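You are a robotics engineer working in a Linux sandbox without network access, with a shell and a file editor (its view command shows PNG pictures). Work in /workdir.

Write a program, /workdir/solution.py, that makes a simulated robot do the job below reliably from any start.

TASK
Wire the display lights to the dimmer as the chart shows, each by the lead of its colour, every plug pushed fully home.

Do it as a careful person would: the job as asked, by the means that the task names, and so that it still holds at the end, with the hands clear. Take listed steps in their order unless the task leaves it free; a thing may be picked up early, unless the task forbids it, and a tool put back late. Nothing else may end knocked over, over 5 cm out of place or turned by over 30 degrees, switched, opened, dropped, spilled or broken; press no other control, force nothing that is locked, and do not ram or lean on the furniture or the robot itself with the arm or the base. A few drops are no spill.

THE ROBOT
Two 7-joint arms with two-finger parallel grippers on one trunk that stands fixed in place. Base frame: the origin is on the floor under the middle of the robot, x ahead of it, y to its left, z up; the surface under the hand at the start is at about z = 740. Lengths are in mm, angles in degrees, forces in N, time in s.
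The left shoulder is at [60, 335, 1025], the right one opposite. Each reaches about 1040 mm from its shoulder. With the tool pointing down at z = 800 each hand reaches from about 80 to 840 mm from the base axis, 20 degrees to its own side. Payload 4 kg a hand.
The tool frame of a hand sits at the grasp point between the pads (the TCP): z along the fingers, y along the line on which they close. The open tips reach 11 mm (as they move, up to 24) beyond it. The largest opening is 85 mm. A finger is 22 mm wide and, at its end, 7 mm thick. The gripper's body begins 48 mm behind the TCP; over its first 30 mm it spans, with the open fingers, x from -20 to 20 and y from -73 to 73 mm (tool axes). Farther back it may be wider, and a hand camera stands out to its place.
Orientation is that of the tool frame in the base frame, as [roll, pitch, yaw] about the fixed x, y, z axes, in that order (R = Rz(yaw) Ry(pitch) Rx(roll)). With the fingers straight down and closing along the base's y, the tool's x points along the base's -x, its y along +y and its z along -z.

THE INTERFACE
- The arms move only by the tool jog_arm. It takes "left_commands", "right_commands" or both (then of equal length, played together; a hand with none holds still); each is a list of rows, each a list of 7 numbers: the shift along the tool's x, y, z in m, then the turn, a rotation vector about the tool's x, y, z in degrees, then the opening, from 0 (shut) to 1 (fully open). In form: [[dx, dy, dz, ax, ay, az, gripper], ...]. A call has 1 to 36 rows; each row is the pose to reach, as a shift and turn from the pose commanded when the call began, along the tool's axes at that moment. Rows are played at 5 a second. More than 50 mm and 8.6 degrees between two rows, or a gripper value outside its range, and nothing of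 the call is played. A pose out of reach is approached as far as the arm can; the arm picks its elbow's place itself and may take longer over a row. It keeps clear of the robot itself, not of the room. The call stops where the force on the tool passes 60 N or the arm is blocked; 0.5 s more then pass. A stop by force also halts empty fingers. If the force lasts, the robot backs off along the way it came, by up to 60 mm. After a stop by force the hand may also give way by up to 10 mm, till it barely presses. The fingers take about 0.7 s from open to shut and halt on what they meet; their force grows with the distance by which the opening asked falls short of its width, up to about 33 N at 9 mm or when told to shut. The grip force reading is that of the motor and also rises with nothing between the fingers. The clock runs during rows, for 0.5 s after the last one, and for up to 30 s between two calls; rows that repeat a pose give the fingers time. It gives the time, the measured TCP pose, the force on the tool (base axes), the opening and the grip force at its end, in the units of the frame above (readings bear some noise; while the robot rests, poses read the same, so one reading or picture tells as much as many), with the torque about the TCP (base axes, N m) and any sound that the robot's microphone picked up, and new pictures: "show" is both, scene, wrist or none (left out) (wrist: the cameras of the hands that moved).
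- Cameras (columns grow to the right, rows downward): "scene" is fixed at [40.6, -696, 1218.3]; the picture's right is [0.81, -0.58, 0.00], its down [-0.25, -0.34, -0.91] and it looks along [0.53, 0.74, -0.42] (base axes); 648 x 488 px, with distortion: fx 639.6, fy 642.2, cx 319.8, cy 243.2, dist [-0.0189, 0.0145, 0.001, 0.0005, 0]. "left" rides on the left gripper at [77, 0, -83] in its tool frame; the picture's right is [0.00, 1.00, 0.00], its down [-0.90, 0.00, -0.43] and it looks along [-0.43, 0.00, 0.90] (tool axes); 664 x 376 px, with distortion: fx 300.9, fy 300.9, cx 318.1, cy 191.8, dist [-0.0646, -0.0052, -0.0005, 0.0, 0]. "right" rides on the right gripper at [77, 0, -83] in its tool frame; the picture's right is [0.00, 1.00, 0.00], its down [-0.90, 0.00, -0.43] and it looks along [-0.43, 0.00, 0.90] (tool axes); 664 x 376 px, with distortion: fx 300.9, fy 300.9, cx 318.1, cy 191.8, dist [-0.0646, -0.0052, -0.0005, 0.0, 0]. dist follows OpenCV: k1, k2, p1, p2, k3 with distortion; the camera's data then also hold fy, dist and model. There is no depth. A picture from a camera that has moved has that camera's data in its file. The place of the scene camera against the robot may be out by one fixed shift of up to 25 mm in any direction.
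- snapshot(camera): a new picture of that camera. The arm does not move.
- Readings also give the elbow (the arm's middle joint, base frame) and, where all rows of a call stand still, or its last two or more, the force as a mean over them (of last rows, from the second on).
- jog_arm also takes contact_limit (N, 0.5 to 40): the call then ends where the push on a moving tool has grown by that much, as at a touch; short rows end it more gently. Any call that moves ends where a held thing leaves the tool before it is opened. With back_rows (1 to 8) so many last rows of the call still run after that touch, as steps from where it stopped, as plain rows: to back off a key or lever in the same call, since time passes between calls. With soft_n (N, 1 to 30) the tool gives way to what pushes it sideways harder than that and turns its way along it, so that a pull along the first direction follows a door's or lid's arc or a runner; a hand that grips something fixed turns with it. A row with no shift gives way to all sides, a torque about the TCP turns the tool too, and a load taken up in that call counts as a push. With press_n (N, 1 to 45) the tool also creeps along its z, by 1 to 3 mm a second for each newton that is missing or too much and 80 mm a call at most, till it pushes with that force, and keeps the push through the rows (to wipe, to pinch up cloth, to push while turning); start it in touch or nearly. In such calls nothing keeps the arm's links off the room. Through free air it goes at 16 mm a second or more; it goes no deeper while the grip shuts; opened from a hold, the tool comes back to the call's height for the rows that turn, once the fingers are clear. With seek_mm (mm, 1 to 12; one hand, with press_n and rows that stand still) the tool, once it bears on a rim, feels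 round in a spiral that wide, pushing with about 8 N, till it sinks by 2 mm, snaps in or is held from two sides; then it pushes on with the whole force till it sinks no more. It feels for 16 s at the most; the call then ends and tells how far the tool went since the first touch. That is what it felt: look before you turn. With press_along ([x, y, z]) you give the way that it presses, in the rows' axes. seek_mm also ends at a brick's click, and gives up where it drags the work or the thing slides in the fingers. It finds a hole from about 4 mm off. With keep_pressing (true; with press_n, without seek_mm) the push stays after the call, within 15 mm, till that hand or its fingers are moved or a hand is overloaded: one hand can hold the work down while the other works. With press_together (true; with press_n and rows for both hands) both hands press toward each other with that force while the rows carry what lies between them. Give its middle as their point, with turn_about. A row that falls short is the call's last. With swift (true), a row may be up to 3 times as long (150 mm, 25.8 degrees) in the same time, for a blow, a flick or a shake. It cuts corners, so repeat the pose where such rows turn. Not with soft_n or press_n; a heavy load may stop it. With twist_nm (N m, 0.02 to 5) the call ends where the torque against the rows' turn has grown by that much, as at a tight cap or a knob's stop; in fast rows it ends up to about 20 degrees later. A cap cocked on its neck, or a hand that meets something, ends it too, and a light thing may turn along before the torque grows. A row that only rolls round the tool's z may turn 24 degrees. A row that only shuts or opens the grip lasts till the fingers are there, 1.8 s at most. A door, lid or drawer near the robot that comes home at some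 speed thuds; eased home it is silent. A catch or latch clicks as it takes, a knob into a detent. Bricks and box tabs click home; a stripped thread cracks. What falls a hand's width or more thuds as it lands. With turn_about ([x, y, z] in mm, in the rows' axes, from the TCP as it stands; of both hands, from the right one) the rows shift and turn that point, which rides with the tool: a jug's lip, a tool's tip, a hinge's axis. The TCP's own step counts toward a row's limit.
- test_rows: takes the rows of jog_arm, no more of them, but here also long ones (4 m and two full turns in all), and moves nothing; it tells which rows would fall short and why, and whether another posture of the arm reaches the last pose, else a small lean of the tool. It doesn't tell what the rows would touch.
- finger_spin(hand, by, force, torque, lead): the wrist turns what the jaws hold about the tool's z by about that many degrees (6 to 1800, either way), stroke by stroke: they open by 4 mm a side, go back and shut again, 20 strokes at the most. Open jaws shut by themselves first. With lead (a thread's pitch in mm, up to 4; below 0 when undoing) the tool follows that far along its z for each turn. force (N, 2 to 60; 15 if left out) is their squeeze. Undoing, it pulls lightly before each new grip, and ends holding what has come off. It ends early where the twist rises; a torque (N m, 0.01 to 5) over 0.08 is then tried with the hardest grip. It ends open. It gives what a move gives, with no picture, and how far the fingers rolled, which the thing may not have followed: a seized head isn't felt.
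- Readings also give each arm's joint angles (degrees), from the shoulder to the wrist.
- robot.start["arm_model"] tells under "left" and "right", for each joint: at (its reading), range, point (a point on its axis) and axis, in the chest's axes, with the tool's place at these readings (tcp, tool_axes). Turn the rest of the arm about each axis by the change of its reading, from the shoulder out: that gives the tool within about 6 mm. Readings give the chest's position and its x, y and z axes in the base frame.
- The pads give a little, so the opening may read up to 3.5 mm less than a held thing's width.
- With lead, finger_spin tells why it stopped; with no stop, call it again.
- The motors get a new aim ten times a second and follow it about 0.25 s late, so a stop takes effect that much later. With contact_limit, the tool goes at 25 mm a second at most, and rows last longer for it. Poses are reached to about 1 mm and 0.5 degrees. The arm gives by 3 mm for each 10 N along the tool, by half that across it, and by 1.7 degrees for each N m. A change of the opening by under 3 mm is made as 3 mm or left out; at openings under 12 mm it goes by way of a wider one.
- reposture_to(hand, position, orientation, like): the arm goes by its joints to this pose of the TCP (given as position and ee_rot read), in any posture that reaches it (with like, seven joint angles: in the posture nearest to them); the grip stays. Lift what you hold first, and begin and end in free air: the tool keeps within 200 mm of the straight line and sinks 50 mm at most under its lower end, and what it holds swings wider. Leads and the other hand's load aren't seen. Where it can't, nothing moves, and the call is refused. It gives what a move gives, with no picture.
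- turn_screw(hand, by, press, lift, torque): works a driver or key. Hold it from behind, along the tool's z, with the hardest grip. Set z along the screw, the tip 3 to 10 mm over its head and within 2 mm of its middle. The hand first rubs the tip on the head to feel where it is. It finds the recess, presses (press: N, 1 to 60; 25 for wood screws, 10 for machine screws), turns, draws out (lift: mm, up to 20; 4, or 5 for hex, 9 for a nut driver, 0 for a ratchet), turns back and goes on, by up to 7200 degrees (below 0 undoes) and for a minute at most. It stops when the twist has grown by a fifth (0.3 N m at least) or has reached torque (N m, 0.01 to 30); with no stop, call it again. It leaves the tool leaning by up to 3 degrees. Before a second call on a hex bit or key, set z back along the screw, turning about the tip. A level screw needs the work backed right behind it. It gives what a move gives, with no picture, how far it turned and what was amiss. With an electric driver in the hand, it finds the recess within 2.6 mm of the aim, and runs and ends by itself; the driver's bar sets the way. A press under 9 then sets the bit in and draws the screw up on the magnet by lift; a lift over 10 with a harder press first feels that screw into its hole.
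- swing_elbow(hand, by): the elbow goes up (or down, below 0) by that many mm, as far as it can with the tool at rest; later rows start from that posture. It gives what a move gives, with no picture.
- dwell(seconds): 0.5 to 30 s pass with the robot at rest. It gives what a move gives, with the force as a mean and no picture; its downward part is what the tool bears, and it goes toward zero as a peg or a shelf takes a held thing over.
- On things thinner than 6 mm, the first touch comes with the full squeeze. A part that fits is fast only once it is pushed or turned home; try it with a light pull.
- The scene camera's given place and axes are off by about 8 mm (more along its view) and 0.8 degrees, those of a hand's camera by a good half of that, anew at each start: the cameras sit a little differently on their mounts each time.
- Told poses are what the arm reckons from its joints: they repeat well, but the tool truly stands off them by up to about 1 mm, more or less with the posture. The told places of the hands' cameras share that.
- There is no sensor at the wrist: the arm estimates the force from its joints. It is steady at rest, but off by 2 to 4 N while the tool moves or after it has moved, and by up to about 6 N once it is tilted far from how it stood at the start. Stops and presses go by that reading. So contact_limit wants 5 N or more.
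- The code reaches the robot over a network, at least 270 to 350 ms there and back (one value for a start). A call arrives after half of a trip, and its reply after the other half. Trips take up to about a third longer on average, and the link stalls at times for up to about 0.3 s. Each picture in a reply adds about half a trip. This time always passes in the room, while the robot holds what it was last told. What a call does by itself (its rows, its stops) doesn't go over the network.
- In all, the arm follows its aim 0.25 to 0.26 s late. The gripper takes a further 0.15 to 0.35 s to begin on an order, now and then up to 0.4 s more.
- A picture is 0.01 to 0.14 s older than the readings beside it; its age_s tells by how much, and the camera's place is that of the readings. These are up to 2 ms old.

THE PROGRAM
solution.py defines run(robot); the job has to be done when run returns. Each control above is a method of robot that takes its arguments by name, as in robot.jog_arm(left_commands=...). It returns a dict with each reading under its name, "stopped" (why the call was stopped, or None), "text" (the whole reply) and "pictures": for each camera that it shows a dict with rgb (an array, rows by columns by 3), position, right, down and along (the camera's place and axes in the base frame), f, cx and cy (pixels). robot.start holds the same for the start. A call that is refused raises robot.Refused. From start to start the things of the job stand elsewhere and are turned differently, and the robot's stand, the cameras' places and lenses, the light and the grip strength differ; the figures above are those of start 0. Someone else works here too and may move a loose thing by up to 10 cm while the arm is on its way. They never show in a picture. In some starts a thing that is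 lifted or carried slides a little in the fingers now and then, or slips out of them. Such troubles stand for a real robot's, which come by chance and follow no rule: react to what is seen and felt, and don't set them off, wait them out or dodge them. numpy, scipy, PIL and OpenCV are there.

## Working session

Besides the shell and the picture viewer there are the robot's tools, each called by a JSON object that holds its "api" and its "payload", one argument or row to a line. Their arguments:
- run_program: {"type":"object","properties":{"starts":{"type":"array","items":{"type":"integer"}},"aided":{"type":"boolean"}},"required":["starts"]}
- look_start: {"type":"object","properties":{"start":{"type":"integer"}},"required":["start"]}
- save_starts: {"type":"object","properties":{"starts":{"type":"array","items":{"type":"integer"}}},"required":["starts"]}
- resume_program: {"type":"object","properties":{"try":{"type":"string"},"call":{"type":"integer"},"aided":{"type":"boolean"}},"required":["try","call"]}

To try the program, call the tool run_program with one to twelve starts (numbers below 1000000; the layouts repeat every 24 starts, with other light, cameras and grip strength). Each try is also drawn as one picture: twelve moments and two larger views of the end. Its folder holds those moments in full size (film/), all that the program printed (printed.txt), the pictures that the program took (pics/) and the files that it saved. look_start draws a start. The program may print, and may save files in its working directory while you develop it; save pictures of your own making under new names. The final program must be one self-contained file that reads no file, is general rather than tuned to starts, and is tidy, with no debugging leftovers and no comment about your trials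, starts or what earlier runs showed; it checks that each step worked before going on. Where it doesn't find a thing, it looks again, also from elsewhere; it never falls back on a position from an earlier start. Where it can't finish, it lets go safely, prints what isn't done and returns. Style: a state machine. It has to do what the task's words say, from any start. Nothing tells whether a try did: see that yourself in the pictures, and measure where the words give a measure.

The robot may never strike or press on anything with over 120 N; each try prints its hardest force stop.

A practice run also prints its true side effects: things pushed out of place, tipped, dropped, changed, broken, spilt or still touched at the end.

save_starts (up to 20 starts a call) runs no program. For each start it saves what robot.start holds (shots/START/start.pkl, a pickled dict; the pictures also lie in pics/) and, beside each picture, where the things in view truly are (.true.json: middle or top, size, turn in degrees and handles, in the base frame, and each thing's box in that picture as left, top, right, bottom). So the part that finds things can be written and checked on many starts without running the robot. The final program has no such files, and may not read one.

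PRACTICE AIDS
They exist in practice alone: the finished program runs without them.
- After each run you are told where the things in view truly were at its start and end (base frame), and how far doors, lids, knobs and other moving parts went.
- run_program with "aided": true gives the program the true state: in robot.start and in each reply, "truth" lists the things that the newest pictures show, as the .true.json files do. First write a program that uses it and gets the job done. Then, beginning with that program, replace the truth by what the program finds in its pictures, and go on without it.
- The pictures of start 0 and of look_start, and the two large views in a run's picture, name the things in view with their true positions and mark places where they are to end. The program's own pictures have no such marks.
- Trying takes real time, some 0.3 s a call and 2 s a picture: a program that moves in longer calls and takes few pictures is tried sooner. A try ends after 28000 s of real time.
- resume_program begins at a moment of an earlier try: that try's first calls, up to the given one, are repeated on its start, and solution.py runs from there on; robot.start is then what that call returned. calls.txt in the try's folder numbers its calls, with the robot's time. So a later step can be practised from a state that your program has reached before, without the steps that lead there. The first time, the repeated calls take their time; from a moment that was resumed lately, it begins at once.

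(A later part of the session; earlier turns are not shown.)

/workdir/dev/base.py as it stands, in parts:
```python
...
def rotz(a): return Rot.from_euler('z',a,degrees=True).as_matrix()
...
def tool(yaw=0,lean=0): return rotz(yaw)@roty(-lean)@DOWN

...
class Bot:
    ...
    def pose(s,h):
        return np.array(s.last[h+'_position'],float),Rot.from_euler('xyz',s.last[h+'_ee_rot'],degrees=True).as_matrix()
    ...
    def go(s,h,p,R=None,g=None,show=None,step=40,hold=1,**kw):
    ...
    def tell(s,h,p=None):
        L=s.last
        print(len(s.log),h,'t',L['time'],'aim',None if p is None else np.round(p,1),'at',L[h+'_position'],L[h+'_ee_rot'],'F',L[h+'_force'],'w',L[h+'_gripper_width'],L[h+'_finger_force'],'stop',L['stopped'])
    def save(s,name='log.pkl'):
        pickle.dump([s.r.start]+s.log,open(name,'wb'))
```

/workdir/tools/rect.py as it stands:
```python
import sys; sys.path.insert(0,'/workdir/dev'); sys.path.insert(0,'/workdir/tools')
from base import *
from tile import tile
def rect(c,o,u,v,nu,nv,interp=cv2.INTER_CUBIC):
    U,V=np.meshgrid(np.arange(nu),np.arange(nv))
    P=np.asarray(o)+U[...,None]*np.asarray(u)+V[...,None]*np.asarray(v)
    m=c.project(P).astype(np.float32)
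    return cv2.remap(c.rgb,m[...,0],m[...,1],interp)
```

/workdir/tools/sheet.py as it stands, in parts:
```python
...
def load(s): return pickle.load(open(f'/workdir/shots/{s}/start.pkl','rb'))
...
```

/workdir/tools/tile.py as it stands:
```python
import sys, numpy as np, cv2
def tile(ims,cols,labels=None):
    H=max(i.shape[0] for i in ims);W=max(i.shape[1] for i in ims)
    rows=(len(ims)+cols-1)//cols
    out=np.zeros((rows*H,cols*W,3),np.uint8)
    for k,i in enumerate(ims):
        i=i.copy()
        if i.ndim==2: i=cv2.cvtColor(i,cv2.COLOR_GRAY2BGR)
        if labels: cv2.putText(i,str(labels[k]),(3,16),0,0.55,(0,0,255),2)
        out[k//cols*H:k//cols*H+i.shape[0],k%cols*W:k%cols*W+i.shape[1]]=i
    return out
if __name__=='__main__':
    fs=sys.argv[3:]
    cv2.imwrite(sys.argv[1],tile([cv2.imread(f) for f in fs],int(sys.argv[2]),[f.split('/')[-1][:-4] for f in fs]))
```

```bash
cd /workdir; cat >> dev/base.py <<'EOF'
    def flip(s,h):
        q=list(s.last[h+'_joint angles']); q[4]-=180; q[5]*=-1; q[6]-=180
        s.last=s.r.reposture_to(hand=h,position=s.last[h+'_position'],orientation=s.last[h+'_ee_rot'],like=q); s.log.append(s.last)
    def raw(s,h,rows,**kw):
        s.last=s.r.jog_arm(**{h+'_commands':[[float(v) for v in r] for r in rows]},**kw); s.log.append(s.last); s.tell(h); s.extra(); return s.last
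    def extra(s):
        for l in s.last['text'].split('\n'):
            if not l.startswith(('time','left_','right_','chest')): print('      >',l)
    def plugs(s,colour):
        return [t for t in s.last.get('truth',[]) if t['name']==colour+' plug']
EOF
cat > dev/ex3.py <<'EOF'

def run(robot):
    b=Bot(robot); h='right'
    b.go('left',[350,400,1050],tool(-5))
    b.go(h,[400,-300,1050],tool(0)); b.flip(h)
    b.go(h,[400,-150,790],tool(0),g=0,show='wrist')
    b.go(h,[400,-150,755],step=2,contact_limit=6); b.extra()
    b.go(h,[400,-150,790],tool(0),g=0.4,show='wrist')
    b.go(h,[400,-150,755],step=2,contact_limit=6); b.extra()
    b.go(h,[400,-150,830],tool(0))
    b.go(h,[399,0,830],tool(-75),show='wrist')
    b.go(h,[399,0,790],tool(-75),show='wrist')
    b.go(h,[399,0,766],tool(-75),show='wrist',step=10)
    b.raw(h,[[0,0,0,0,0,0,0]]*3,show='wrist'); b.grip[h]=0
    b.go(h,[399,0,830],show='both',step=20); print(b.plugs('red'))
    b.go(h,[500,61.5,800],tool(0),show='both',step=20); print(b.plugs('red'))
    b.go(h,[525,61.5,790],tool(0),show='both',step=20); print(b.plugs('red'))
    b.save()
EOF
cat dev/base.py dev/ex3.py > solution.py
```

```text
(no output)
```

{"api": "run_program", "payload": {
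  "starts": [0],
  "aided": true
}}

```text
start 0: the program ran to its end; ended at 49 s after 15 calls; force stops 0; side effects: dl red lead b is still touched; picture: runs/006_start0/film.png
truly, at the start (base frame, mm): red lead middle [337.0, 130.0, 743.0]; red plug middle [349.0, -14.0, 746.0], turned -165.0 degrees; red plug middle [399.0, 0.0, 746.0], turned -165.0 degrees; blue lead middle [486.0, -126.0, 743.0]; blue plug middle [441.0, 6.0, 746.0], turned 18.0 degrees; blue plug middle [491.0, 21.0, 746.0], turned 18.0 degrees; yellow lead middle [456.0, 229.0, 743.0]; yellow plug middle [441.0, 85.0, 746.0], turned -176.0 degrees; yellow plug middle [493.0, 89.0, 746.0], turned -176.0 degrees; black lead middle [342.0, -224.0, 743.0]; black plug middle [305.0, -84.0, 746.0], turned 4.0 degrees; black plug middle [357.0, -80.0, 746.0], turned 4.0 degrees; wiring chart middle [826.0, 101.0, 873.0], turned -82.0 degrees
truly, at the end (base frame, mm): red lead middle [371.0, 127.0, 747.0]; red plug middle [349.0, -14.0, 746.0], turned -164.0 degrees; red plug middle [526.0, 62.0, 770.0], turned -90.0 degrees; blue lead middle [486.0, -126.0, 743.0]; blue plug middle [441.0, 6.0, 746.0], turned 18.0 degrees; blue plug middle [491.0, 21.0, 746.0], turned 18.0 degrees; yellow lead middle [456.0, 229.0, 743.0]; yellow plug middle [441.0, 85.0, 746.0], turned -176.0 degrees; yellow plug middle [493.0, 89.0, 746.0], turned -176.0 degrees; black lead middle [342.0, -224.0, 743.0]; black plug middle [305.0, -84.0, 746.0], turned 4.0 degrees; black plug middle [357.0, -80.0, 746.0], turned 4.0 degrees; wiring chart middle [826.0, 101.0, 873.0], turned -82.0 degrees
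  790] at [400.0, -149.4, 790.0] [-179.7, -0.4, -179.6] F [0.0, -1.4, 0.8] w 33.8 0.1 stop None
7 right t 30.6 aim [ 400 -150  755] at [400.4, -149.9, 763.2] [-179.8, -0.1, -179.6] F [-0.2, -1.9, 0.8] w 33.8 0.1 stop stopped in row 17 (right hand): the force on the tool changed by as much as was asked; the commanded pose now lies on the row's line, as far along as the tool got
      > right joints allow a turn about the tool's z of: [140.0, -270.0]
      > stopped in row 17 (right hand): the force on the tool changed by as much as was asked; the commanded pose now lies on the row's line, as far along as the tool got
8 right t 32.0 aim [ 400 -150  830] at [400.1, -150.6, 829.9] [-179.8, -0.1, 179.9] F [-1.5, -1.1, -0.1] w 33.8 0.0 stop None
9 right t 35.2 aim [399   0 830] at [398.6, 0.6, 830.2] [179.9, 0.2, 105.0] F [-0.5, -1.6, 0.3] w 33.8 0.1 stop None
10 right t 36.9 aim [399   0 790] at [399.1, -0.1, 790.2] [-179.9, -0.3, 105.1] F [-1.2, -1.0, 1.8] w 33.8 0.1 stop None
11 right t 38.7 aim [399   0 766] at [399.8, -0.4, 765.9] [179.9, 0.0, 104.8] F [-0.5, -1.2, 0.8] w 33.8 0.0 stop None
12 right t 40.9 aim None at [399.7, -0.1, 766.1] [179.9, 0.0, 104.8] F [-0.4, -1.2, 0.9] w 11.9 32.8 stop None
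      > right joints allow a turn about the tool's z of: [50.0, -350.0]
13 right t 43.0 aim [399   0 830] at [398.7, 0.5, 830.2] [179.9, 0.0, 104.8] F [-0.7, -1.1, 0.8] w 11.9 32.7 stop None
[{'name': 'red plug', 'centre': [349.0, -14.0, 746.0], 'size': [12.0, 12.0, 46.0], 'yaw': -165.0, 'tilt': 90, 'foot_top_z': [740.0, 752.0]}, {'name': 'red plug', 'centre': [399.0, 0.0, 810.0], 'size': [12.0, 12.0, 46.0], 'yaw': -165.0, 'tilt': 90, 'foot_top_z': [804.0, 816.0]}]
14 right t 46.5 aim [500.   61.5 800. ] at [499.8, 61.3, 800.2] [-180.0, 0.0, 179.8] F [-1.3, -1.0, 1.4] w 11.9 33.0 stop None
[{'name': 'red plug', 'centre': [349.0, -14.0, 746.0], 'size': [12.0, 12.0, 46.0], 'yaw': -165.0, 'tilt': 90, 'foot_top_z': [740.0, 752.0]}, {'name': 'red plug', 'centre': [500.0, 61.0, 780.0], 'size': [12.0, 12.0, 46.0], 'yaw': -91.0, 'tilt': 90, 'foot_top_z': [774.0, 786.0]}]
15 right t 48.3 aim [525.   61.5 790. ] at [525.7, 61.7, 789.4] [180.0, 0.0, -179.8] F [-1.2, -1.1, 0.5] w 11.9 33.0 stop None
[{'name': 'red plug', 'centre': [349.0, -14.0, 746.0], 'size': [12.0, 12.0, 46.0], 'yaw': -164.0, 'tilt': 90, 'foot_top_z': [740.0, 752.0]}, {'name': 'red plug', 'centre': [526.0, 61.0, 770.0], 'size': [12.0, 12.0, 46.0], 'yaw': -90.0, 'tilt': 90, 'foot_top_z': [764.0, 776.0]}]
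```

```bash
cd /workdir; head -8 runs/006_start0/printed.txt | cut -c1-200; ls runs/006_start0/pics/*.png | xargs -n1 basename | tr '\n' ' '; python3 tools/tile.py view/a.png 3 $(ls runs/006_start0/pics/*right.png | grep -v 000_) $(ls runs/006_start0/pics/*scene.png | tail -2)
```

```text
1 left t 2.8 aim [ 350  400 1050] at [349.6, 400.6, 1049.9] [-179.9, 0.2, 175.0] F [1.6, 0.2, -1.2] w 85.3 0.1 stop None
2 right t 4.5 aim [ 400 -300 1050] at [399.4, -300.3, 1050.6] [179.9, 0.1, 180.0] F [-1.1, -1.3, 1.0] w 85.3 0.1 stop None
4 right t 20.1 aim [ 400 -150  790] at [399.3, -151.1, 789.3] [179.9, 0.0, 179.8] F [-1.4, -1.6, 0.2] w 0.0 23.9 stop None
5 right t 24.4 aim [ 400 -150  755] at [400.1, -150.4, 763.9] [179.9, 0.0, 179.8] F [-0.9, -0.5, 1.7] w 0.0 23.9 stop stopped in row 16 (right hand): the force on the tool changed by as much as was as
      > right joints allow a turn about the tool's z of: [140.0, -270.0]
      > stopped in row 16 (right hand): the force on the tool changed by as much as was asked; the commanded pose now lies on the row's line, as far along as the tool got
6 right t 26.1 aim [ 400 -150  790] at [400.0, -149.4, 790.0] [-179.7, -0.4, -179.6] F [0.0, -1.4, 0.8] w 33.8 0.1 stop None
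7 right t 30.6 aim [ 400 -150  755] at [400.4, -149.9, 763.2] [-179.8, -0.1, -179.6] F [-0.2, -1.9, 0.8] w 33.8 0.1 stop stopped in row 17 (right hand): the force on the tool changed by as much as was
000_left.png 000_right.png 000_scene.png 005_right.png 008_right.png 012_right.png 013_right.png 015_right.png 016_right.png 017_right.png 017_scene.png 018_right.png 018_scene.png 019_right.png 019_scene.png 
```

View /workdir/view/a.png

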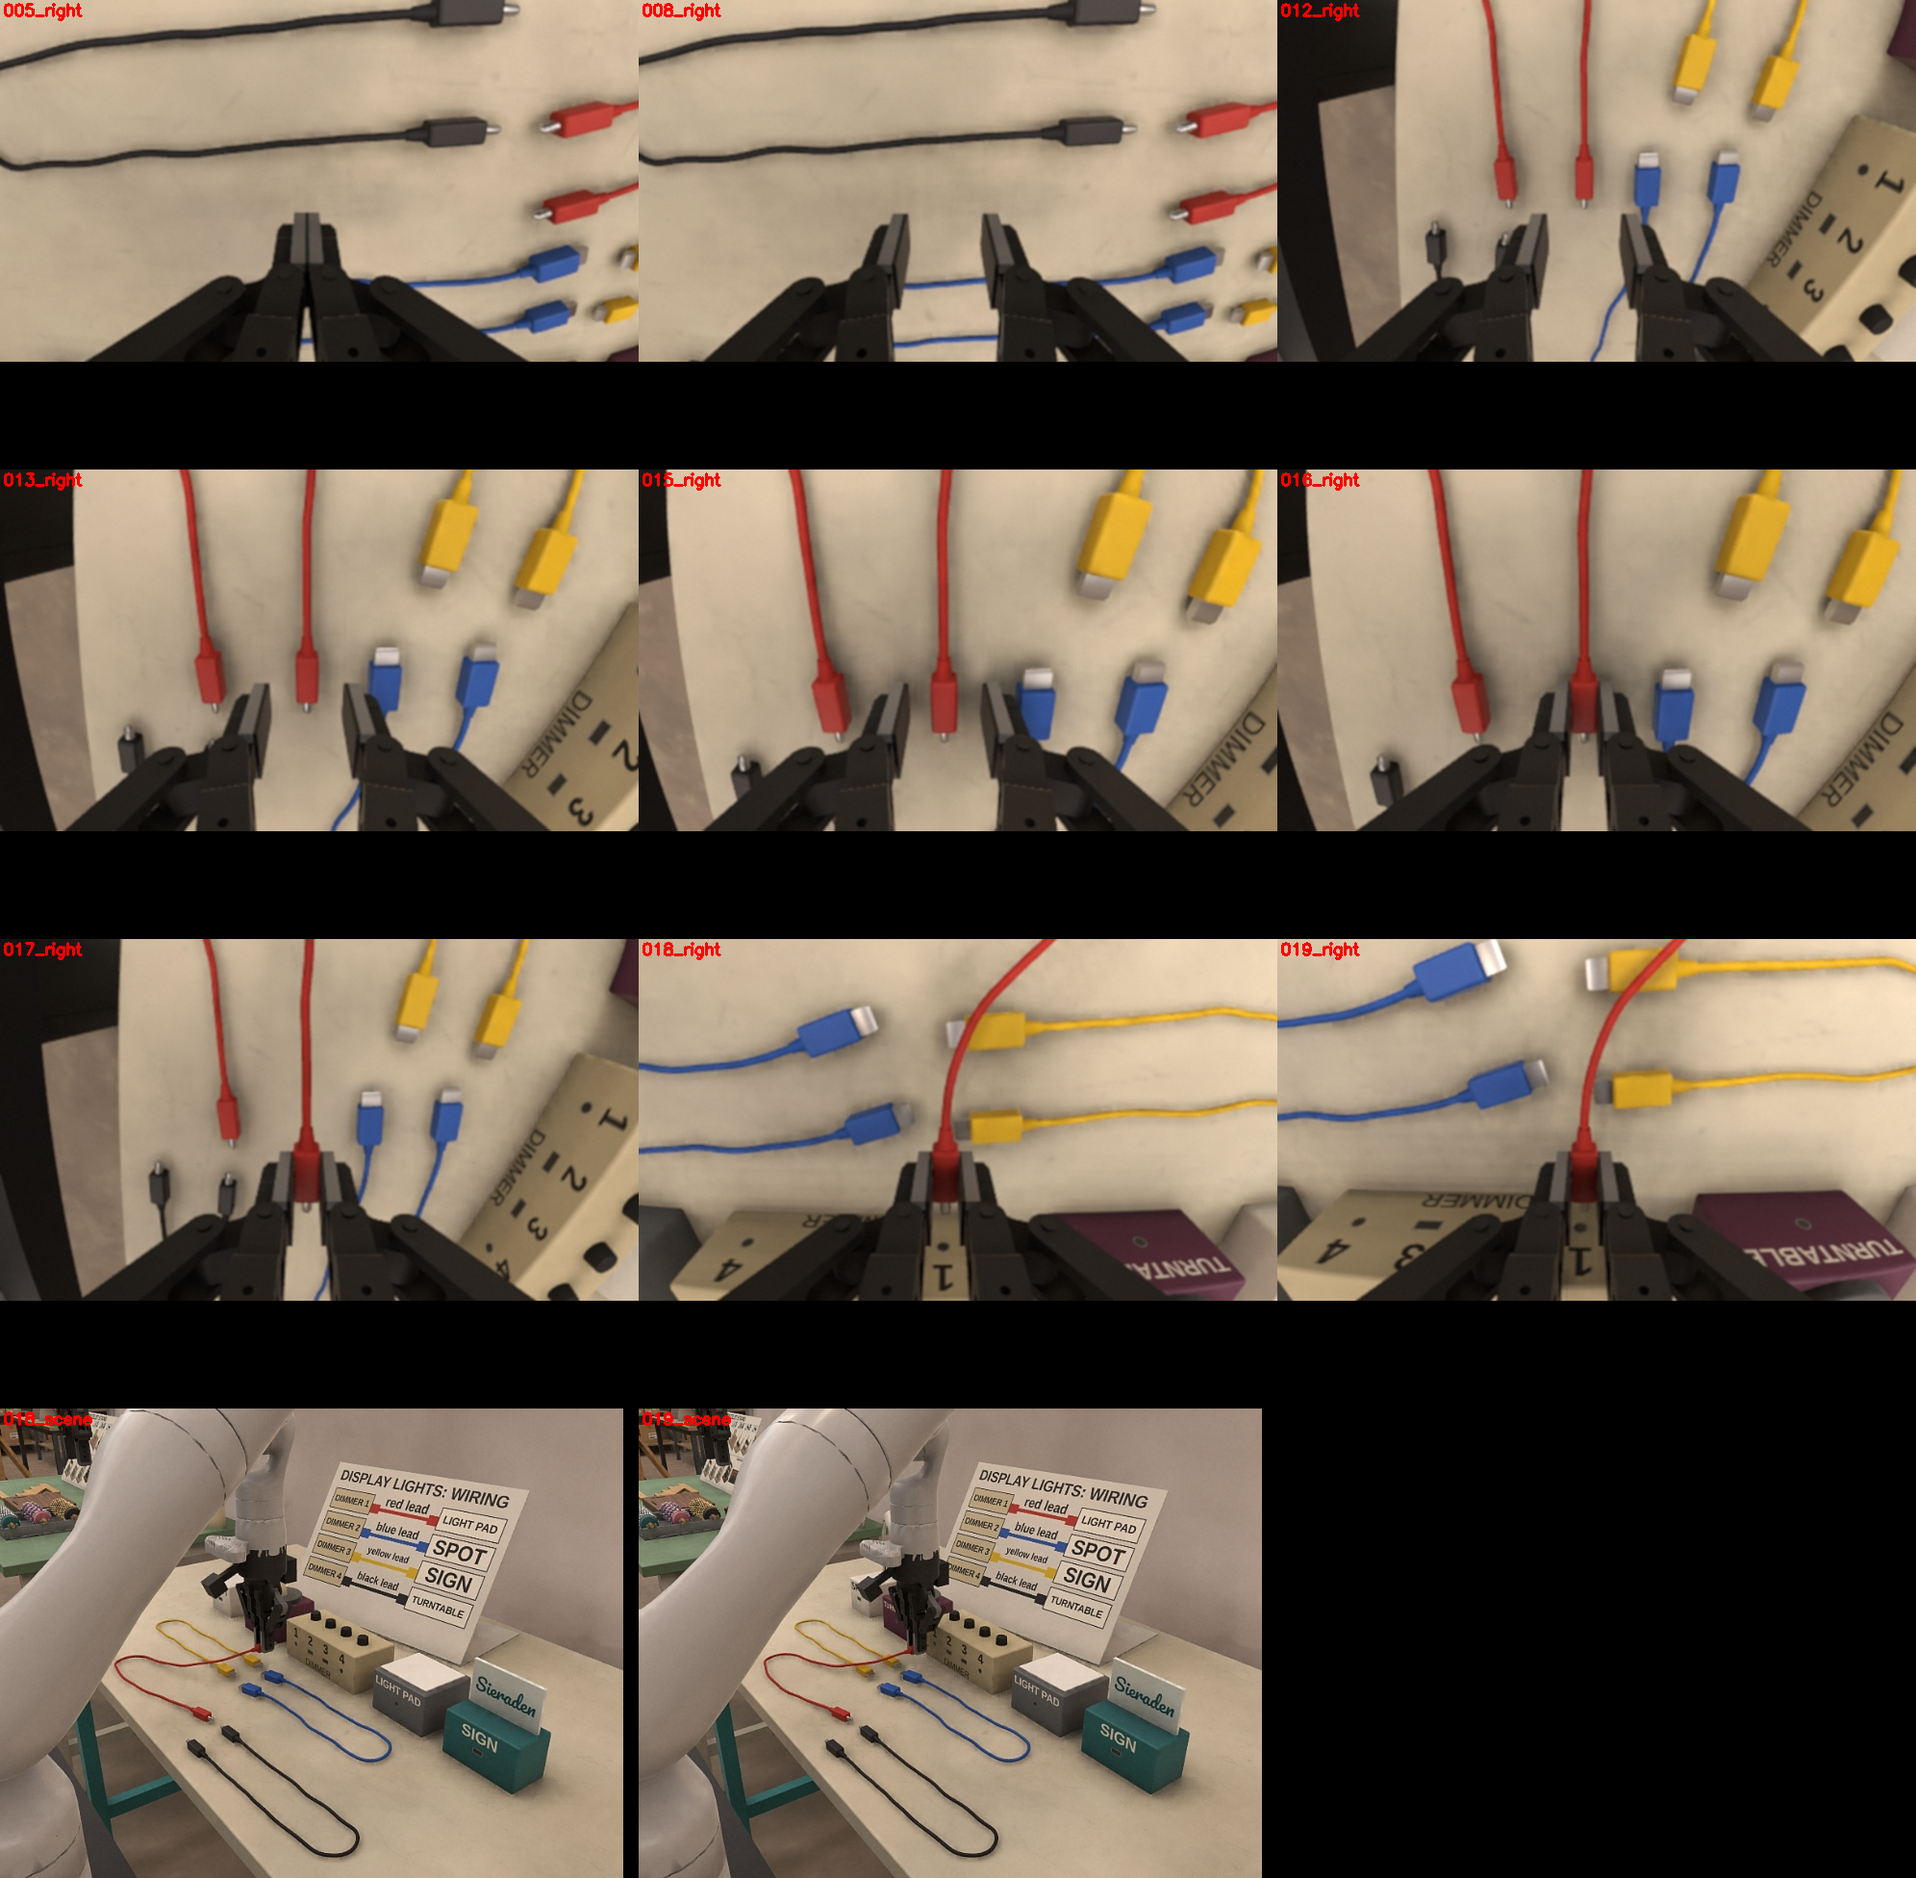

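```bash
cd /workdir; cat >> dev/base.py <<'EOF'
    def by(s,h,d,n=1,hold=2,**kw):
        R=s.pose(h)[1]; d=R.T@np.asarray(d,float)/1000
        rows=[[*(d*k/n),0,0,0,s.grip[h]] for k in range(1,n+1)]; rows+=[rows[-1]]*hold
        s.last=s.r.jog_arm(**{h+'_commands':[[float(v) for v in r] for r in rows]},**kw); s.log.append(s.last)
        L=s.last; print(len(s.log),'by',np.round(R@d*1000,1),'at',L[h+'_position'],L[h+'_ee_rot'],'F',L[h+'_force'],L[h+'_moment'],'w',L[h+'_gripper_width'],[ (t['centre'],t['yaw'],t['tilt']) for t in L.get('truth',[]) if t['name'].endswith('plug') and t['centre'][2]>760], (L['stopped'] or '')[:30],[l for l in L['text'].split('\n') if not l.startswith(('time','left','right','chest','stopped in'))])
        return L
EOF
cat > dev/ex4.py <<'EOF'

def run(robot):
    b=Bot(robot); h='right'; b.grip[h]=0
    b.by(h,[0,3,0])
    b.by(h,[8,0,0],4)
    for k in range(4): b.by(h,[1.5,0,0],show='wrist')
    b.by(h,[-6,0,0]); b.by(h,[0,-3,0.5])
    for k in range(14):
        L=b.by(h,[1.5,0,0],show='wrist')
        if abs(L['right_force'][0])>40: break
    b.save()
EOF
cat dev/base.py dev/ex4.py > solution.py
```

```text
(no output)
```

{"api": "resume_program", "payload": {
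  "try": "006_start0",
  "call": 15,
  "aided": true
}}

```text
start 0: the program ran to its end; ended at 85 s after 22 calls; force stops 0; side effects: dl red lead b is still touched; picture: runs/007_start0/film.png
truly, at the start (base frame, mm): red lead middle [337.0, 130.0, 743.0]; red plug middle [349.0, -14.0, 746.0], turned -165.0 degrees; red plug middle [399.0, 0.0, 746.0], turned -165.0 degrees; blue lead middle [486.0, -126.0, 743.0]; blue plug middle [441.0, 6.0, 746.0], turned 18.0 degrees; blue plug middle [491.0, 21.0, 746.0], turned 18.0 degrees; yellow lead middle [456.0, 229.0, 743.0]; yellow plug middle [441.0, 85.0, 746.0], turned -176.0 degrees; yellow plug middle [493.0, 89.0, 746.0], turned -176.0 degrees; black lead middle [342.0, -224.0, 743.0]; black plug middle [305.0, -84.0, 746.0], turned 4.0 degrees; black plug middle [357.0, -80.0, 746.0], turned 4.0 degrees; wiring chart middle [826.0, 101.0, 873.0], turned -82.0 degrees
truly, at the end (base frame, mm): red lead middle [383.0, 126.0, 748.0]; red plug middle [349.0, -14.0, 746.0], turned -164.0 degrees; red plug middle [546.0, 60.0, 770.0], turned -90.0 degrees; blue lead middle [486.0, -126.0, 743.0]; blue plug middle [441.0, 6.0, 746.0], turned 18.0 degrees; blue plug middle [491.0, 21.0, 746.0], turned 18.0 degrees; yellow lead middle [456.0, 229.0, 743.0]; yellow plug middle [441.0, 85.0, 746.0], turned -176.0 degrees; yellow plug middle [493.0, 89.0, 746.0], turned -176.0 degrees; black lead middle [342.0, -224.0, 743.0]; black plug middle [305.0, -84.0, 746.0], turned 4.0 degrees; black plug middle [357.0, -80.0, 746.0], turned 4.0 degrees; wiring chart middle [826.0, 101.0, 873.0], turned -82.0 degrees
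.  0. -0.] at [533.2, 65.0, 790.0] [180.0, 0.0, -179.8] F [-0.9, -0.5, 1.5] [0.16, -0.04, 0.03] w 11.9 [([533.0, 65.0, 770.0], -90.0, 90)]  []
8 by [-0.  -3.   0.5] at [533.4, 61.9, 790.4] [180.0, 0.0, -179.8] F [-0.3, 0.0, 1.0] [-0.01, -0.03, 0.08] w 11.9 [([534.0, 62.0, 770.0], -90.0, 90)]  []
9 by [ 1.5 -0.  -0. ] at [534.8, 61.8, 790.1] [180.0, 0.0, -179.8] F [0.1, -0.1, 1.8] [0.09, 0.09, 0.14] w 11.9 [([535.0, 62.0, 770.0], -90.0, 90)]  []
10 by [ 1.5 -0.  -0. ] at [535.6, 61.3, 790.3] [180.0, 0.0, -179.8] F [-0.3, 0.2, 2.0] [0.02, 0.12, 0.16] w 11.9 [([536.0, 61.0, 770.0], -90.0, 90)]  []
11 by [ 1.5 -0.  -0. ] at [537.0, 61.6, 789.8] [180.0, 0.0, -179.8] F [-0.3, -0.3, 1.2] [0.17, 0.16, 0.06] w 11.9 [([537.0, 62.0, 770.0], -90.0, 90)]  []
12 by [ 1.5 -0.  -0. ] at [538.2, 60.2, 790.1] [-179.8, -0.2, -179.9] F [-2.3, -4.1, 1.7] [0.25, 0.09, -0.05] w 11.9 [([538.0, 60.0, 770.0], -90.0, 90)]  []
13 by [ 1.5 -0.   0. ] at [538.8, 60.3, 789.9] [-179.7, -0.2, -179.9] F [-5.1, -5.1, 3.2] [0.16, -0.01, -0.06] w 11.9 [([539.0, 60.0, 770.0], -90.0, 90)]  []
14 by [ 1.5 -0.   0. ] at [539.5, 60.0, 790.1] [-179.7, -0.3, -179.9] F [-6.6, -5.6, 3.6] [0.21, 0.03, -0.02] w 11.9 [([539.0, 60.0, 770.0], -90.0, 90)]  []
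15 by [ 1.5  0.  -0. ] at [539.6, 60.1, 790.1] [-179.6, -0.4, 180.0] F [-8.7, -7.3, 4.4] [0.17, 0.0, -0.06] w 11.9 [([539.0, 60.0, 770.0], -90.0, 90)]  []
16 by [1.5 0.  0. ] at [540.4, 60.3, 790.0] [-179.6, -0.5, -179.9] F [-9.9, -7.5, 4.3] [0.33, -0.02, -0.06] w 11.9 [([540.0, 60.0, 770.0], -90.0, 89)]  []
17 by [ 1.5 -0.   0. ] at [540.6, 60.3, 790.0] [-179.5, -0.7, -179.9] F [-11.8, -8.4, 4.8] [0.34, 0.01, -0.09] w 11.9 [([541.0, 60.0, 770.0], -90.0, 89)]  []
18 by [ 1.5 -0.  -0. ] at [541.3, 60.1, 790.1] [-179.5, -0.8, -179.9] F [-13.1, -8.9, 5.0] [0.19, 0.16, -0.13] w 11.9 [([541.0, 60.0, 770.0], -90.0, 89)]  []
19 by [ 1.5  0.  -0. ] at [541.5, 60.1, 790.1] [-179.5, -0.9, -179.8] F [-14.7, -8.7, 5.7] [0.21, 0.21, -0.13] w 11.9 [([541.0, 60.0, 770.0], -90.0, 89)]  []
20 by [ 1.5 -0.  -0. ] at [542.0, 60.2, 790.2] [-179.4, -1.0, -179.8] F [-16.2, -10.1, 6.1] [0.29, 0.23, -0.15] w 11.9 [([542.0, 60.0, 770.0], -90.0, 89)]  []
21 by [ 1.5  0.  -0. ] at [544.5, 60.1, 790.2] [-179.4, -1.0, -179.8] F [-14.9, -9.8, 6.0] [0.35, 0.23, -0.12] w 11.9 [([544.0, 60.0, 770.0], -90.0, 89)]  []
22 by [ 1.5  0.  -0. ] at [545.6, 60.3, 790.1] [-179.4, -1.0, -179.8] F [-15.3, -9.6, 6.4] [0.35, 0.19, -0.14] w 11.9 [([546.0, 60.0, 770.0], -90.0, 89)]  ['heard: snap']
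```

```bash
cd /workdir; head -8 runs/007_start0/printed.txt | cut -c1-200; python3 - <<'EOF'
import sys; sys.path.insert(0,'tools')
from rect import *
L=pickle.load(open('runs/007_start0/log.pkl','rb'))
ks=[3,5,9,12,16,20,22]
ims=[cv2.resize(L[k]['pictures']['right']['rgb'][190:376,285:355,::-1],None,fx=3,fy=3,interpolation=cv2.INTER_CUBIC) for k in ks]
cv2.imwrite('view/a.png',cv2.convertScaleAbs(tile(ims,7,ks),alpha=1.6))
EOF
```

```text
1 by [ 0.  3. -0.] at [524.8, 64.6, 789.4] [180.0, 0.0, -179.8] F [-1.3, -1.1, 0.3] [0.19, -0.16, 0.05] w 11.9 [([525.0, 64.0, 770.0], -90.0, 90)]  []
2 by [ 8. -0.  0.] at [533.1, 64.9, 789.7] [180.0, 0.0, -179.8] F [-1.4, -0.6, 1.1] [0.32, -0.09, 0.04] w 11.9 [([533.0, 65.0, 770.0], -90.0, 90)]  []
3 by [ 1.5 -0.  -0. ] at [534.4, 65.1, 789.6] [180.0, 0.0, -179.8] F [-1.5, 0.1, 1.4] [0.23, -0.01, 0.11] w 11.9 [([534.0, 65.0, 770.0], -90.0, 90)]  []
4 by [ 1.5 -0.  -0. ] at [536.0, 65.2, 789.5] [180.0, 0.0, -179.8] F [-2.6, -0.5, 1.5] [0.32, -0.34, -0.01] w 11.9 [([536.0, 65.0, 770.0], -90.0, 90)]  []
5 by [ 1.5 -0.  -0. ] at [536.8, 65.2, 789.8] [180.0, -0.1, -179.7] F [-3.7, -0.4, 1.5] [0.33, -0.23, 0.05] w 11.9 [([537.0, 65.0, 770.0], -90.0, 90)]  []
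6 by [ 1.5 -0.   0. ] at [536.8, 65.0, 790.0] [180.0, -0.2, -179.7] F [-7.1, -1.1, 2.3] [0.27, -0.22, 0.02] w 11.9 [([537.0, 65.0, 770.0], -90.0, 90)]  []
7 by [-6.  0. -0.] at [533.2, 65.0, 790.0] [180.0, 0.0, -179.8] F [-0.9, -0.5, 1.5] [0.16, -0.04, 0.03] w 11.9 [([533.0, 65.0, 770.0], -90.0, 90)]  []
8 by [-0.  -3.   0.5] at [533.4, 61.9, 790.4] [180.0, 0.0, -179.8] F [-0.3, 0.0, 1.0] [-0.01, -0.03, 0.08] w 11.9 [([534.0, 62.0, 770.0], -90.0, 90)]  []
```

View /workdir/view/a.png

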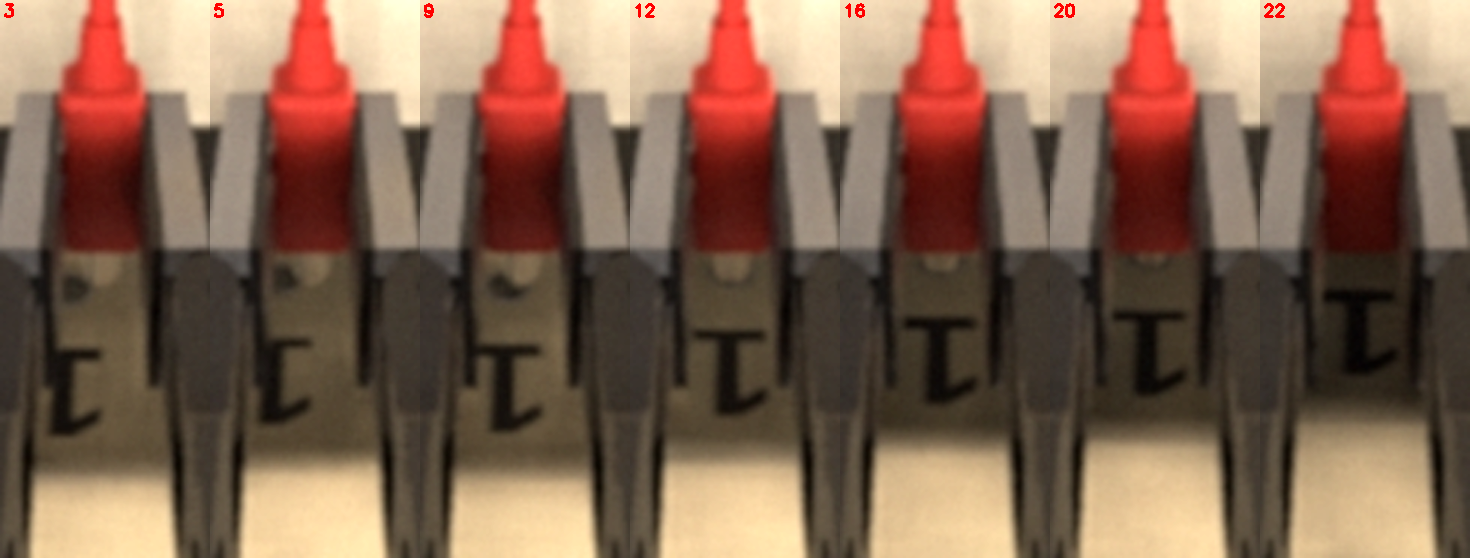

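```bash
cd /workdir; cat > dev/ex5.py <<'EOF'

def run(robot):
    b=Bot(robot); b.tell=lambda *a:None
    b.go('left',[400,300,1050],tool(-5)); b.flip('left')
    b.go('right',[400,-300,1050],tool(0)); b.flip('right')
    jobs=[('yellow','right',-20),('yellow','right',-320),('blue','left',20),('blue','left',320),('red','right',60),('red','right',-180),('black','left',-60),('black','left',180)]
    for n,(col,h,y) in enumerate(jobs):
        o='left' if h=='right' else 'right'
        b.go(o,[330,380 if o=='left' else -380,1000],tool(0),g=0.4)
        b.go(h,[430,0,1000],tool(0),g=0.4,show='both')
        free=[t for t in b.plugs(col) if t['centre'][2]<760]
        t=max(free,key=lambda t:t['centre'][0]); print(col,t)
        c=np.array(t['centre']); yaw=(t['yaw']+90+180)%360-180; R=tool(yaw); c=c-rotz(yaw)@[1,0,0]
        b.go(h,[c[0],c[1],830],R,show='wrist')
        b.go(h,[c[0],c[1],765.5],R,step=20,show='wrist')
        b.grip[h]=0; b.by(h,[0,0,0],show='wrist')
        b.go(h,[c[0],c[1],840],R)
        b.go(h,[500,y,820],tool(0),step=25)
        b.go(h,[528,y+(0,0,1.5,0,0,2.5,0,0)[n],789.5+(0,0,0,1.5,0,0,2,-2)[n]],tool(0),show='wrist',hold=3)
        b.by(h,[0,0,0])
        b.by(h,[45,0,0],n=15,contact_limit=35,show='wrist')
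        b.grip[h]=0.33; b.by(h,[0,0,0],show='wrist')
        b.by(h,[-5,0,70],n=3,show='both')
    b.go('left',[330,380,1000]); b.go('right',[430,0,1050],show='both')
    b.save()
EOF
cat dev/base.py dev/ex5.py > solution.py
```

```text
(no output)
```

{"api": "run_program", "payload": {
  "starts": [0],
  "aided": true
}}

```text
start 0: the program ran to its end; ended at 268 s after 102 calls; force stops 0; side effects: none; picture: runs/008_start0/film.png
truly, at the start (base frame, mm): red lead middle [337.0, 130.0, 743.0]; red plug middle [349.0, -14.0, 746.0], turned -165.0 degrees; red plug middle [399.0, 0.0, 746.0], turned -165.0 degrees; blue lead middle [486.0, -126.0, 743.0]; blue plug middle [441.0, 6.0, 746.0], turned 18.0 degrees; blue plug middle [491.0, 21.0, 746.0], turned 18.0 degrees; yellow lead middle [456.0, 229.0, 743.0]; yellow plug middle [441.0, 85.0, 746.0], turned -176.0 degrees; yellow plug middle [493.0, 89.0, 746.0], turned -176.0 degrees; black lead middle [342.0, -224.0, 743.0]; black plug middle [305.0, -84.0, 746.0], turned 4.0 degrees; black plug middle [357.0, -80.0, 746.0], turned 4.0 degrees; wiring chart middle [826.0, 101.0, 873.0], turned -82.0 degrees
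truly, at the end (base frame, mm): red lead middle [411.0, -26.0, 747.0]; red plug middle [527.0, -167.0, 746.0], turned -133.0 degrees; red plug middle [546.0, 60.0, 770.0], turned -90.0 degrees; blue lead middle [427.0, 167.0, 751.0]; blue plug middle [546.0, 320.0, 770.0], turned -90.0 degrees; blue plug middle [546.0, 20.0, 770.0], turned -90.0 degrees; yellow lead middle [427.0, -173.0, 751.0]; yellow plug middle [546.0, -320.0, 770.0], turned -90.0 degrees; yellow plug middle [546.0, -20.0, 770.0], turned -89.0 degrees; black lead middle [416.0, 58.0, 754.0]; black plug middle [546.0, 180.0, 770.0], turned -90.0 degrees; black plug middle [546.0, -60.0, 770.0], turned -90.0 degrees
0, 320.0, 770.0], -90.0, 90), ([546.0, 20.0, 770.0], -90.0, 90), ([546.0, -320.0, 770.0], -90.0, 90), ([546.0, -20.0, 770.0], -89.0, 90), ([546.0, -60.0, 770.0], -90.0, 90)]  []
88 by [-5.  0. 70.] at [541.3, -60.7, 861.0] [179.2, -1.9, 179.7] F [-0.1, 0.2, -1.2] [-0.06, -0.09, -0.09] w 28.1 [([546.0, 60.0, 770.0], -90.0, 91), ([546.0, 320.0, 770.0], -90.0, 90), ([546.0, 20.0, 770.0], -90.0, 90), ([546.0, -320.0, 770.0], -90.0, 90), ([546.0, -20.0, 770.0], -89.0, 90), ([546.0, -60.0, 770.0], -90.0, 90)]  []
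black {'name': 'black plug', 'centre': [293.0, -69.0, 746.0], 'size': [12.0, 12.0, 46.0], 'yaw': -9.0, 'tilt': 90, 'foot_top_z': [740.0, 752.0]}
93 by [0. 0. 0.] at [292.7, -70.8, 765.8] [179.9, -0.4, -99.0] F [-0.2, 0.1, -0.6] [0.0, 0.09, -0.13] w 11.9 [([546.0, 60.0, 770.0], -90.0, 91), ([546.0, 320.0, 770.0], -90.0, 90), ([546.0, 20.0, 770.0], -90.0, 90), ([546.0, -320.0, 770.0], -90.0, 90), ([546.0, -20.0, 770.0], -89.0, 90), ([546.0, -60.0, 770.0], -90.0, 90)]  []
97 by [0. 0. 0.] at [527.3, 179.6, 787.8] [179.8, -0.1, 179.8] F [-0.4, -0.3, -1.2] [0.06, -0.29, -0.06] w 11.9 [([546.0, 60.0, 770.0], -90.0, 91), ([546.0, 320.0, 770.0], -90.0, 90), ([546.0, 20.0, 770.0], -90.0, 90), ([546.0, -320.0, 770.0], -90.0, 90), ([546.0, -20.0, 770.0], -89.0, 90), ([530.0, 180.0, 768.0], -90.0, 90), ([546.0, -60.0, 770.0], -90.0, 90)]  []
98 by [45. -0. -0.] at [545.1, 179.6, 789.7] [179.3, -1.9, 179.7] F [-2.8, 1.0, 1.1] [0.13, 0.05, -0.14] w 11.9 [([546.0, 60.0, 770.0], -90.0, 91), ([546.0, 320.0, 770.0], -90.0, 90), ([546.0, 20.0, 770.0], -90.0, 90), ([546.0, -320.0, 770.0], -90.0, 90), ([546.0, -20.0, 770.0], -89.0, 90), ([546.0, 180.0, 770.0], -90.0, 90), ([546.0, -60.0, 770.0], -90.0, 90)] stopped in row 13 (left hand): ['heard: snap']
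99 by [0. 0. 0.] at [545.5, 179.3, 789.5] [179.3, -1.8, 179.7] F [0.1, 0.5, -0.8] [0.0, -0.09, -0.12] w 28.1 [([546.0, 60.0, 770.0], -90.0, 91), ([546.0, 320.0, 770.0], -90.0, 90), ([546.0, 20.0, 770.0], -90.0, 90), ([546.0, -320.0, 770.0], -90.0, 90), ([546.0, -20.0, 770.0], -89.0, 90), ([546.0, 180.0, 770.0], -90.0, 90), ([546.0, -60.0, 770.0], -90.0, 90)]  []
100 by [-5.  0. 70.] at [540.6, 179.3, 859.0] [179.2, -1.8, 179.7] F [2.1, -0.3, -0.8] [0.1, 0.07, -0.05] w 28.1 [([546.0, 60.0, 770.0], -90.0, 91), ([546.0, 320.0, 770.0], -90.0, 90), ([546.0, 20.0, 770.0], -90.0, 90), ([546.0, -320.0, 770.0], -90.0, 90), ([546.0, -20.0, 770.0], -89.0, 90), ([546.0, 180.0, 770.0], -90.0, 90), ([546.0, -60.0, 770.0], -90.0, 90)]  []
```

```bash
cd /workdir; sed -i "s/,\[ (t\['centre'\],t\['yaw'\],t\['tilt'\]) for t in L.get('truth',\[\]) if t\['name'\].endswith('plug') and t\['centre'\]\[2\]>760\]/,[(t['centre'],t['yaw'],t['tilt']) for t in L.get('truth',[]) if t['name'].endswith('plug') and np.linalg.norm(np.subtract(t['centre'],L[h+'_position']))<36]/" dev/base.py
python3 - <<'EOF'
import pickle,numpy as np
L=pickle.load(open('runs/008_start0/log.pkl','rb'))
for n in range(8):
    h=['right','right','left','left','right','right','left','left'][n]
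    for k in (9,13,14):
        r=L[n*12+k]
        print(n,k,r[h+'_position'],r[h+'_ee_rot'],r[h+'_force'],r[h+'_gripper_width'],r[h+'_finger_force'],[(t['centre'],t['yaw'],t['tilt']) for t in r.get('truth',[]) if t['name'].endswith('plug') and np.linalg.norm(np.subtract(t['centre'],r[h+'_position']))<36],(r['stopped'] or '')[:18],r.get('heard'))
print(L[14]['text']); print(L[14].keys())
EOF
```

```text
0 9 [493.0, 89.5, 765.9] [-179.7, 0.2, 94.2] [-0.9, -1.4, 0.7] 15.8 32.6 [([493.0, 89.0, 746.0], -176.0, 90)]  None
0 13 [528.4, -19.8, 789.0] [180.0, 0.1, -179.9] [-0.8, -0.1, 1.4] 15.8 33.1 [([528.0, -20.0, 769.0], -90.0, 90)]  None
0 14 [547.1, -19.5, 789.7] [-179.3, -1.8, -179.6] [-2.6, -0.5, 2.0] 15.8 32.3 [([546.0, -20.0, 770.0], -90.0, 90)] stopped in row 14  snap
1 9 [427.0, 49.4, 765.9] [-180.0, -0.2, 136.1] [0.0, -0.9, 2.0] 15.8 33.2 [([427.0, 49.0, 746.0], -134.0, 90)]  None
1 13 [527.8, -319.2, 789.0] [180.0, -0.1, -179.7] [-1.6, -1.4, 1.5] 15.8 32.3 [([528.0, -319.0, 769.0], -90.0, 90)]  None
1 14 [547.3, -319.9, 789.4] [-179.7, -2.3, -179.8] [-4.4, -0.6, 3.3] 15.8 33.0 [([546.0, -320.0, 770.0], -90.0, 90)] stopped in row 14  snap
2 9 [491.6, 20.1, 766.4] [-179.7, 0.0, -72.0] [0.9, -0.5, 0.7] 15.8 32.2 [([492.0, 22.0, 746.0], 18.0, 90)]  None
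2 13 [527.4, 22.3, 789.2] [179.7, 0.2, 180.0] [1.3, -1.1, -1.1] 15.8 33.0 [([529.0, 22.0, 769.0], -90.0, 90)]  None
2 14 [545.0, 19.6, 790.4] [179.1, -1.9, 179.7] [-1.5, 2.4, 0.6] 15.8 33.2 [([546.0, 20.0, 770.0], -90.0, 90)] stopped in row 14  snap
3 9 [439.4, 8.2, 765.8] [180.0, -0.2, -86.9] [-0.6, -0.7, -0.8] 15.8 33.3 [([440.0, 9.0, 746.0], 3.0, 90)]  None
3 13 [527.7, 320.0, 791.0] [179.8, 0.1, -179.8] [-0.5, 0.2, -1.9] 15.8 32.7 [([529.0, 320.0, 771.0], -90.0, 90)]  None
3 14 [546.1, 319.6, 789.5] [179.6, -2.5, -180.0] [-0.8, -0.5, 0.2] 15.8 32.7 [([546.0, 320.0, 770.0], -90.0, 90)] stopped in row 14  snap
4 9 [442.0, 95.4, 767.8] [-179.7, 0.2, 151.1] [-1.0, -3.4, 6.4] 11.9 32.4 [([442.0, 95.0, 746.0], -119.0, 90)]  None
4 13 [528.3, 60.2, 789.6] [-179.8, 0.2, -179.9] [-1.0, -2.0, 0.4] 11.9 32.5 [([529.0, 60.0, 768.0], -90.0, 90)]  None
4 14 [546.5, 60.4, 791.7] [-178.9, -1.8, -179.6] [-2.0, -1.8, 0.8] 11.9 32.8 [([546.0, 60.0, 770.0], -90.0, 89)] stopped in row 14  snap
5 9 [372.0, -42.8, 765.8] [-179.9, 0.2, 127.3] [-1.5, -1.8, 1.6] 11.9 32.4 [([373.0, -44.0, 746.0], -142.0, 90)]  None
5 13 [527.4, -176.9, 789.5] [-179.9, 0.1, -179.6] [-0.4, -1.3, 0.9] 11.9 32.9 [([528.0, -177.0, 770.0], -90.0, 90)]  None
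5 14 [536.8, -177.3, 788.4] [-179.4, -2.3, -179.2] [-2.4, -1.8, 1.1] 11.9 32.6 [([537.0, -178.0, 769.0], -89.0, 88)] stopped in row 11  None
6 9 [365.9, -100.6, 767.6] [-179.8, 0.2, -73.9] [3.0, 0.9, 2.7] 11.9 33.4 [([366.0, -99.0, 746.0], 16.0, 91)]  None
6 13 [527.8, -59.0, 791.7] [-179.8, 0.1, -179.9] [-0.4, -0.4, -1.3] 11.9 32.8 [([529.0, -59.0, 770.0], -90.0, 91)]  None
6 14 [545.4, -60.3, 791.3] [179.2, -1.9, 179.7] [-2.4, 0.9, 0.2] 11.9 32.8 [([546.0, -60.0, 770.0], -90.0, 90)] stopped in row 14  snap
7 9 [292.7, -70.8, 765.8] [179.9, -0.4, -99.0] [-0.2, 0.1, -0.6] 11.9 32.6 [([293.0, -69.0, 746.0], -9.0, 90)]  None
7 13 [527.3, 179.6, 787.8] [179.8, -0.1, 179.8] [-0.4, -0.3, -1.2] 11.9 32.9 [([530.0, 180.0, 768.0], -90.0, 90)]  None
7 14 [545.1, 179.6, 789.7] [179.3, -1.9, 179.7] [-2.8, 1.0, 1.1] 11.9 32.4 [([546.0, 180.0, 770.0], -90.0, 90)] stopped in row 13  snap
time: 54.6
left_position: [330.1, 380.2, 1000.1]
left_ee_rot: [179.9, 0.2, 179.9]
left_force: [-0.6, 1.1, -1.9]
left_moment: [-0.08, -0.19, -0.03]
left_gripper_width: 34.6
left_finger_force: 0.0
left_joint angles: [-95.0, 3.6, -85.8, 115.4, -175.9, -64.1, 7.4]
left_elbow: [47.0, 349.0, 1445.2]
right_position: [547.1, -19.5, 789.7]
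right_ee_rot: [-179.3, -1.8, -179.6]
right_force: [-2.6, -0.5, 2.0]
right_moment: [0.02, -0.1, -0.05]
right_gripper_width: 15.8
right_finger_force: 32.3
right_joint angles: [10.9, 61.5, -46.8, 72.4, -136.2, -66.1, -60.1]
right_elbow: [422.0, -268.1, 1230.0]
right joints allow a turn about the tool's z of: [140.0, -250.0]
chest position: [-0.0, -0.1, 1024.8]
chest axes: [[1.0, 0.0, 0.0], [0.0, 1.0, 0.0], [0.0, 0.0, 1.0]]
heard: snap
stopped in row 14 (right hand): the force on the tool changed by as much as was asked; the commanded pose now lies on the row's line, as far along as the tool got
dict_keys(['stopped', 'text', 'time', 'left_position', 'left_ee_rot', 'left_force', 'left_moment', 'left_gripper_width', 'left_finger_force', 'left_joint angles', 'left_elbow', 'right_position', 'right_ee_rot', 'right_force', 'right_moment', 'right_gripper_width', 'right_finger_force', 'right_joint angles', 'right_elbow', "right joints allow a turn about the tool's z of", 'chest position', 'chest axes', 'heard', 'stopped in row 14 (right hand)', 'truth', 'pictures'])
```

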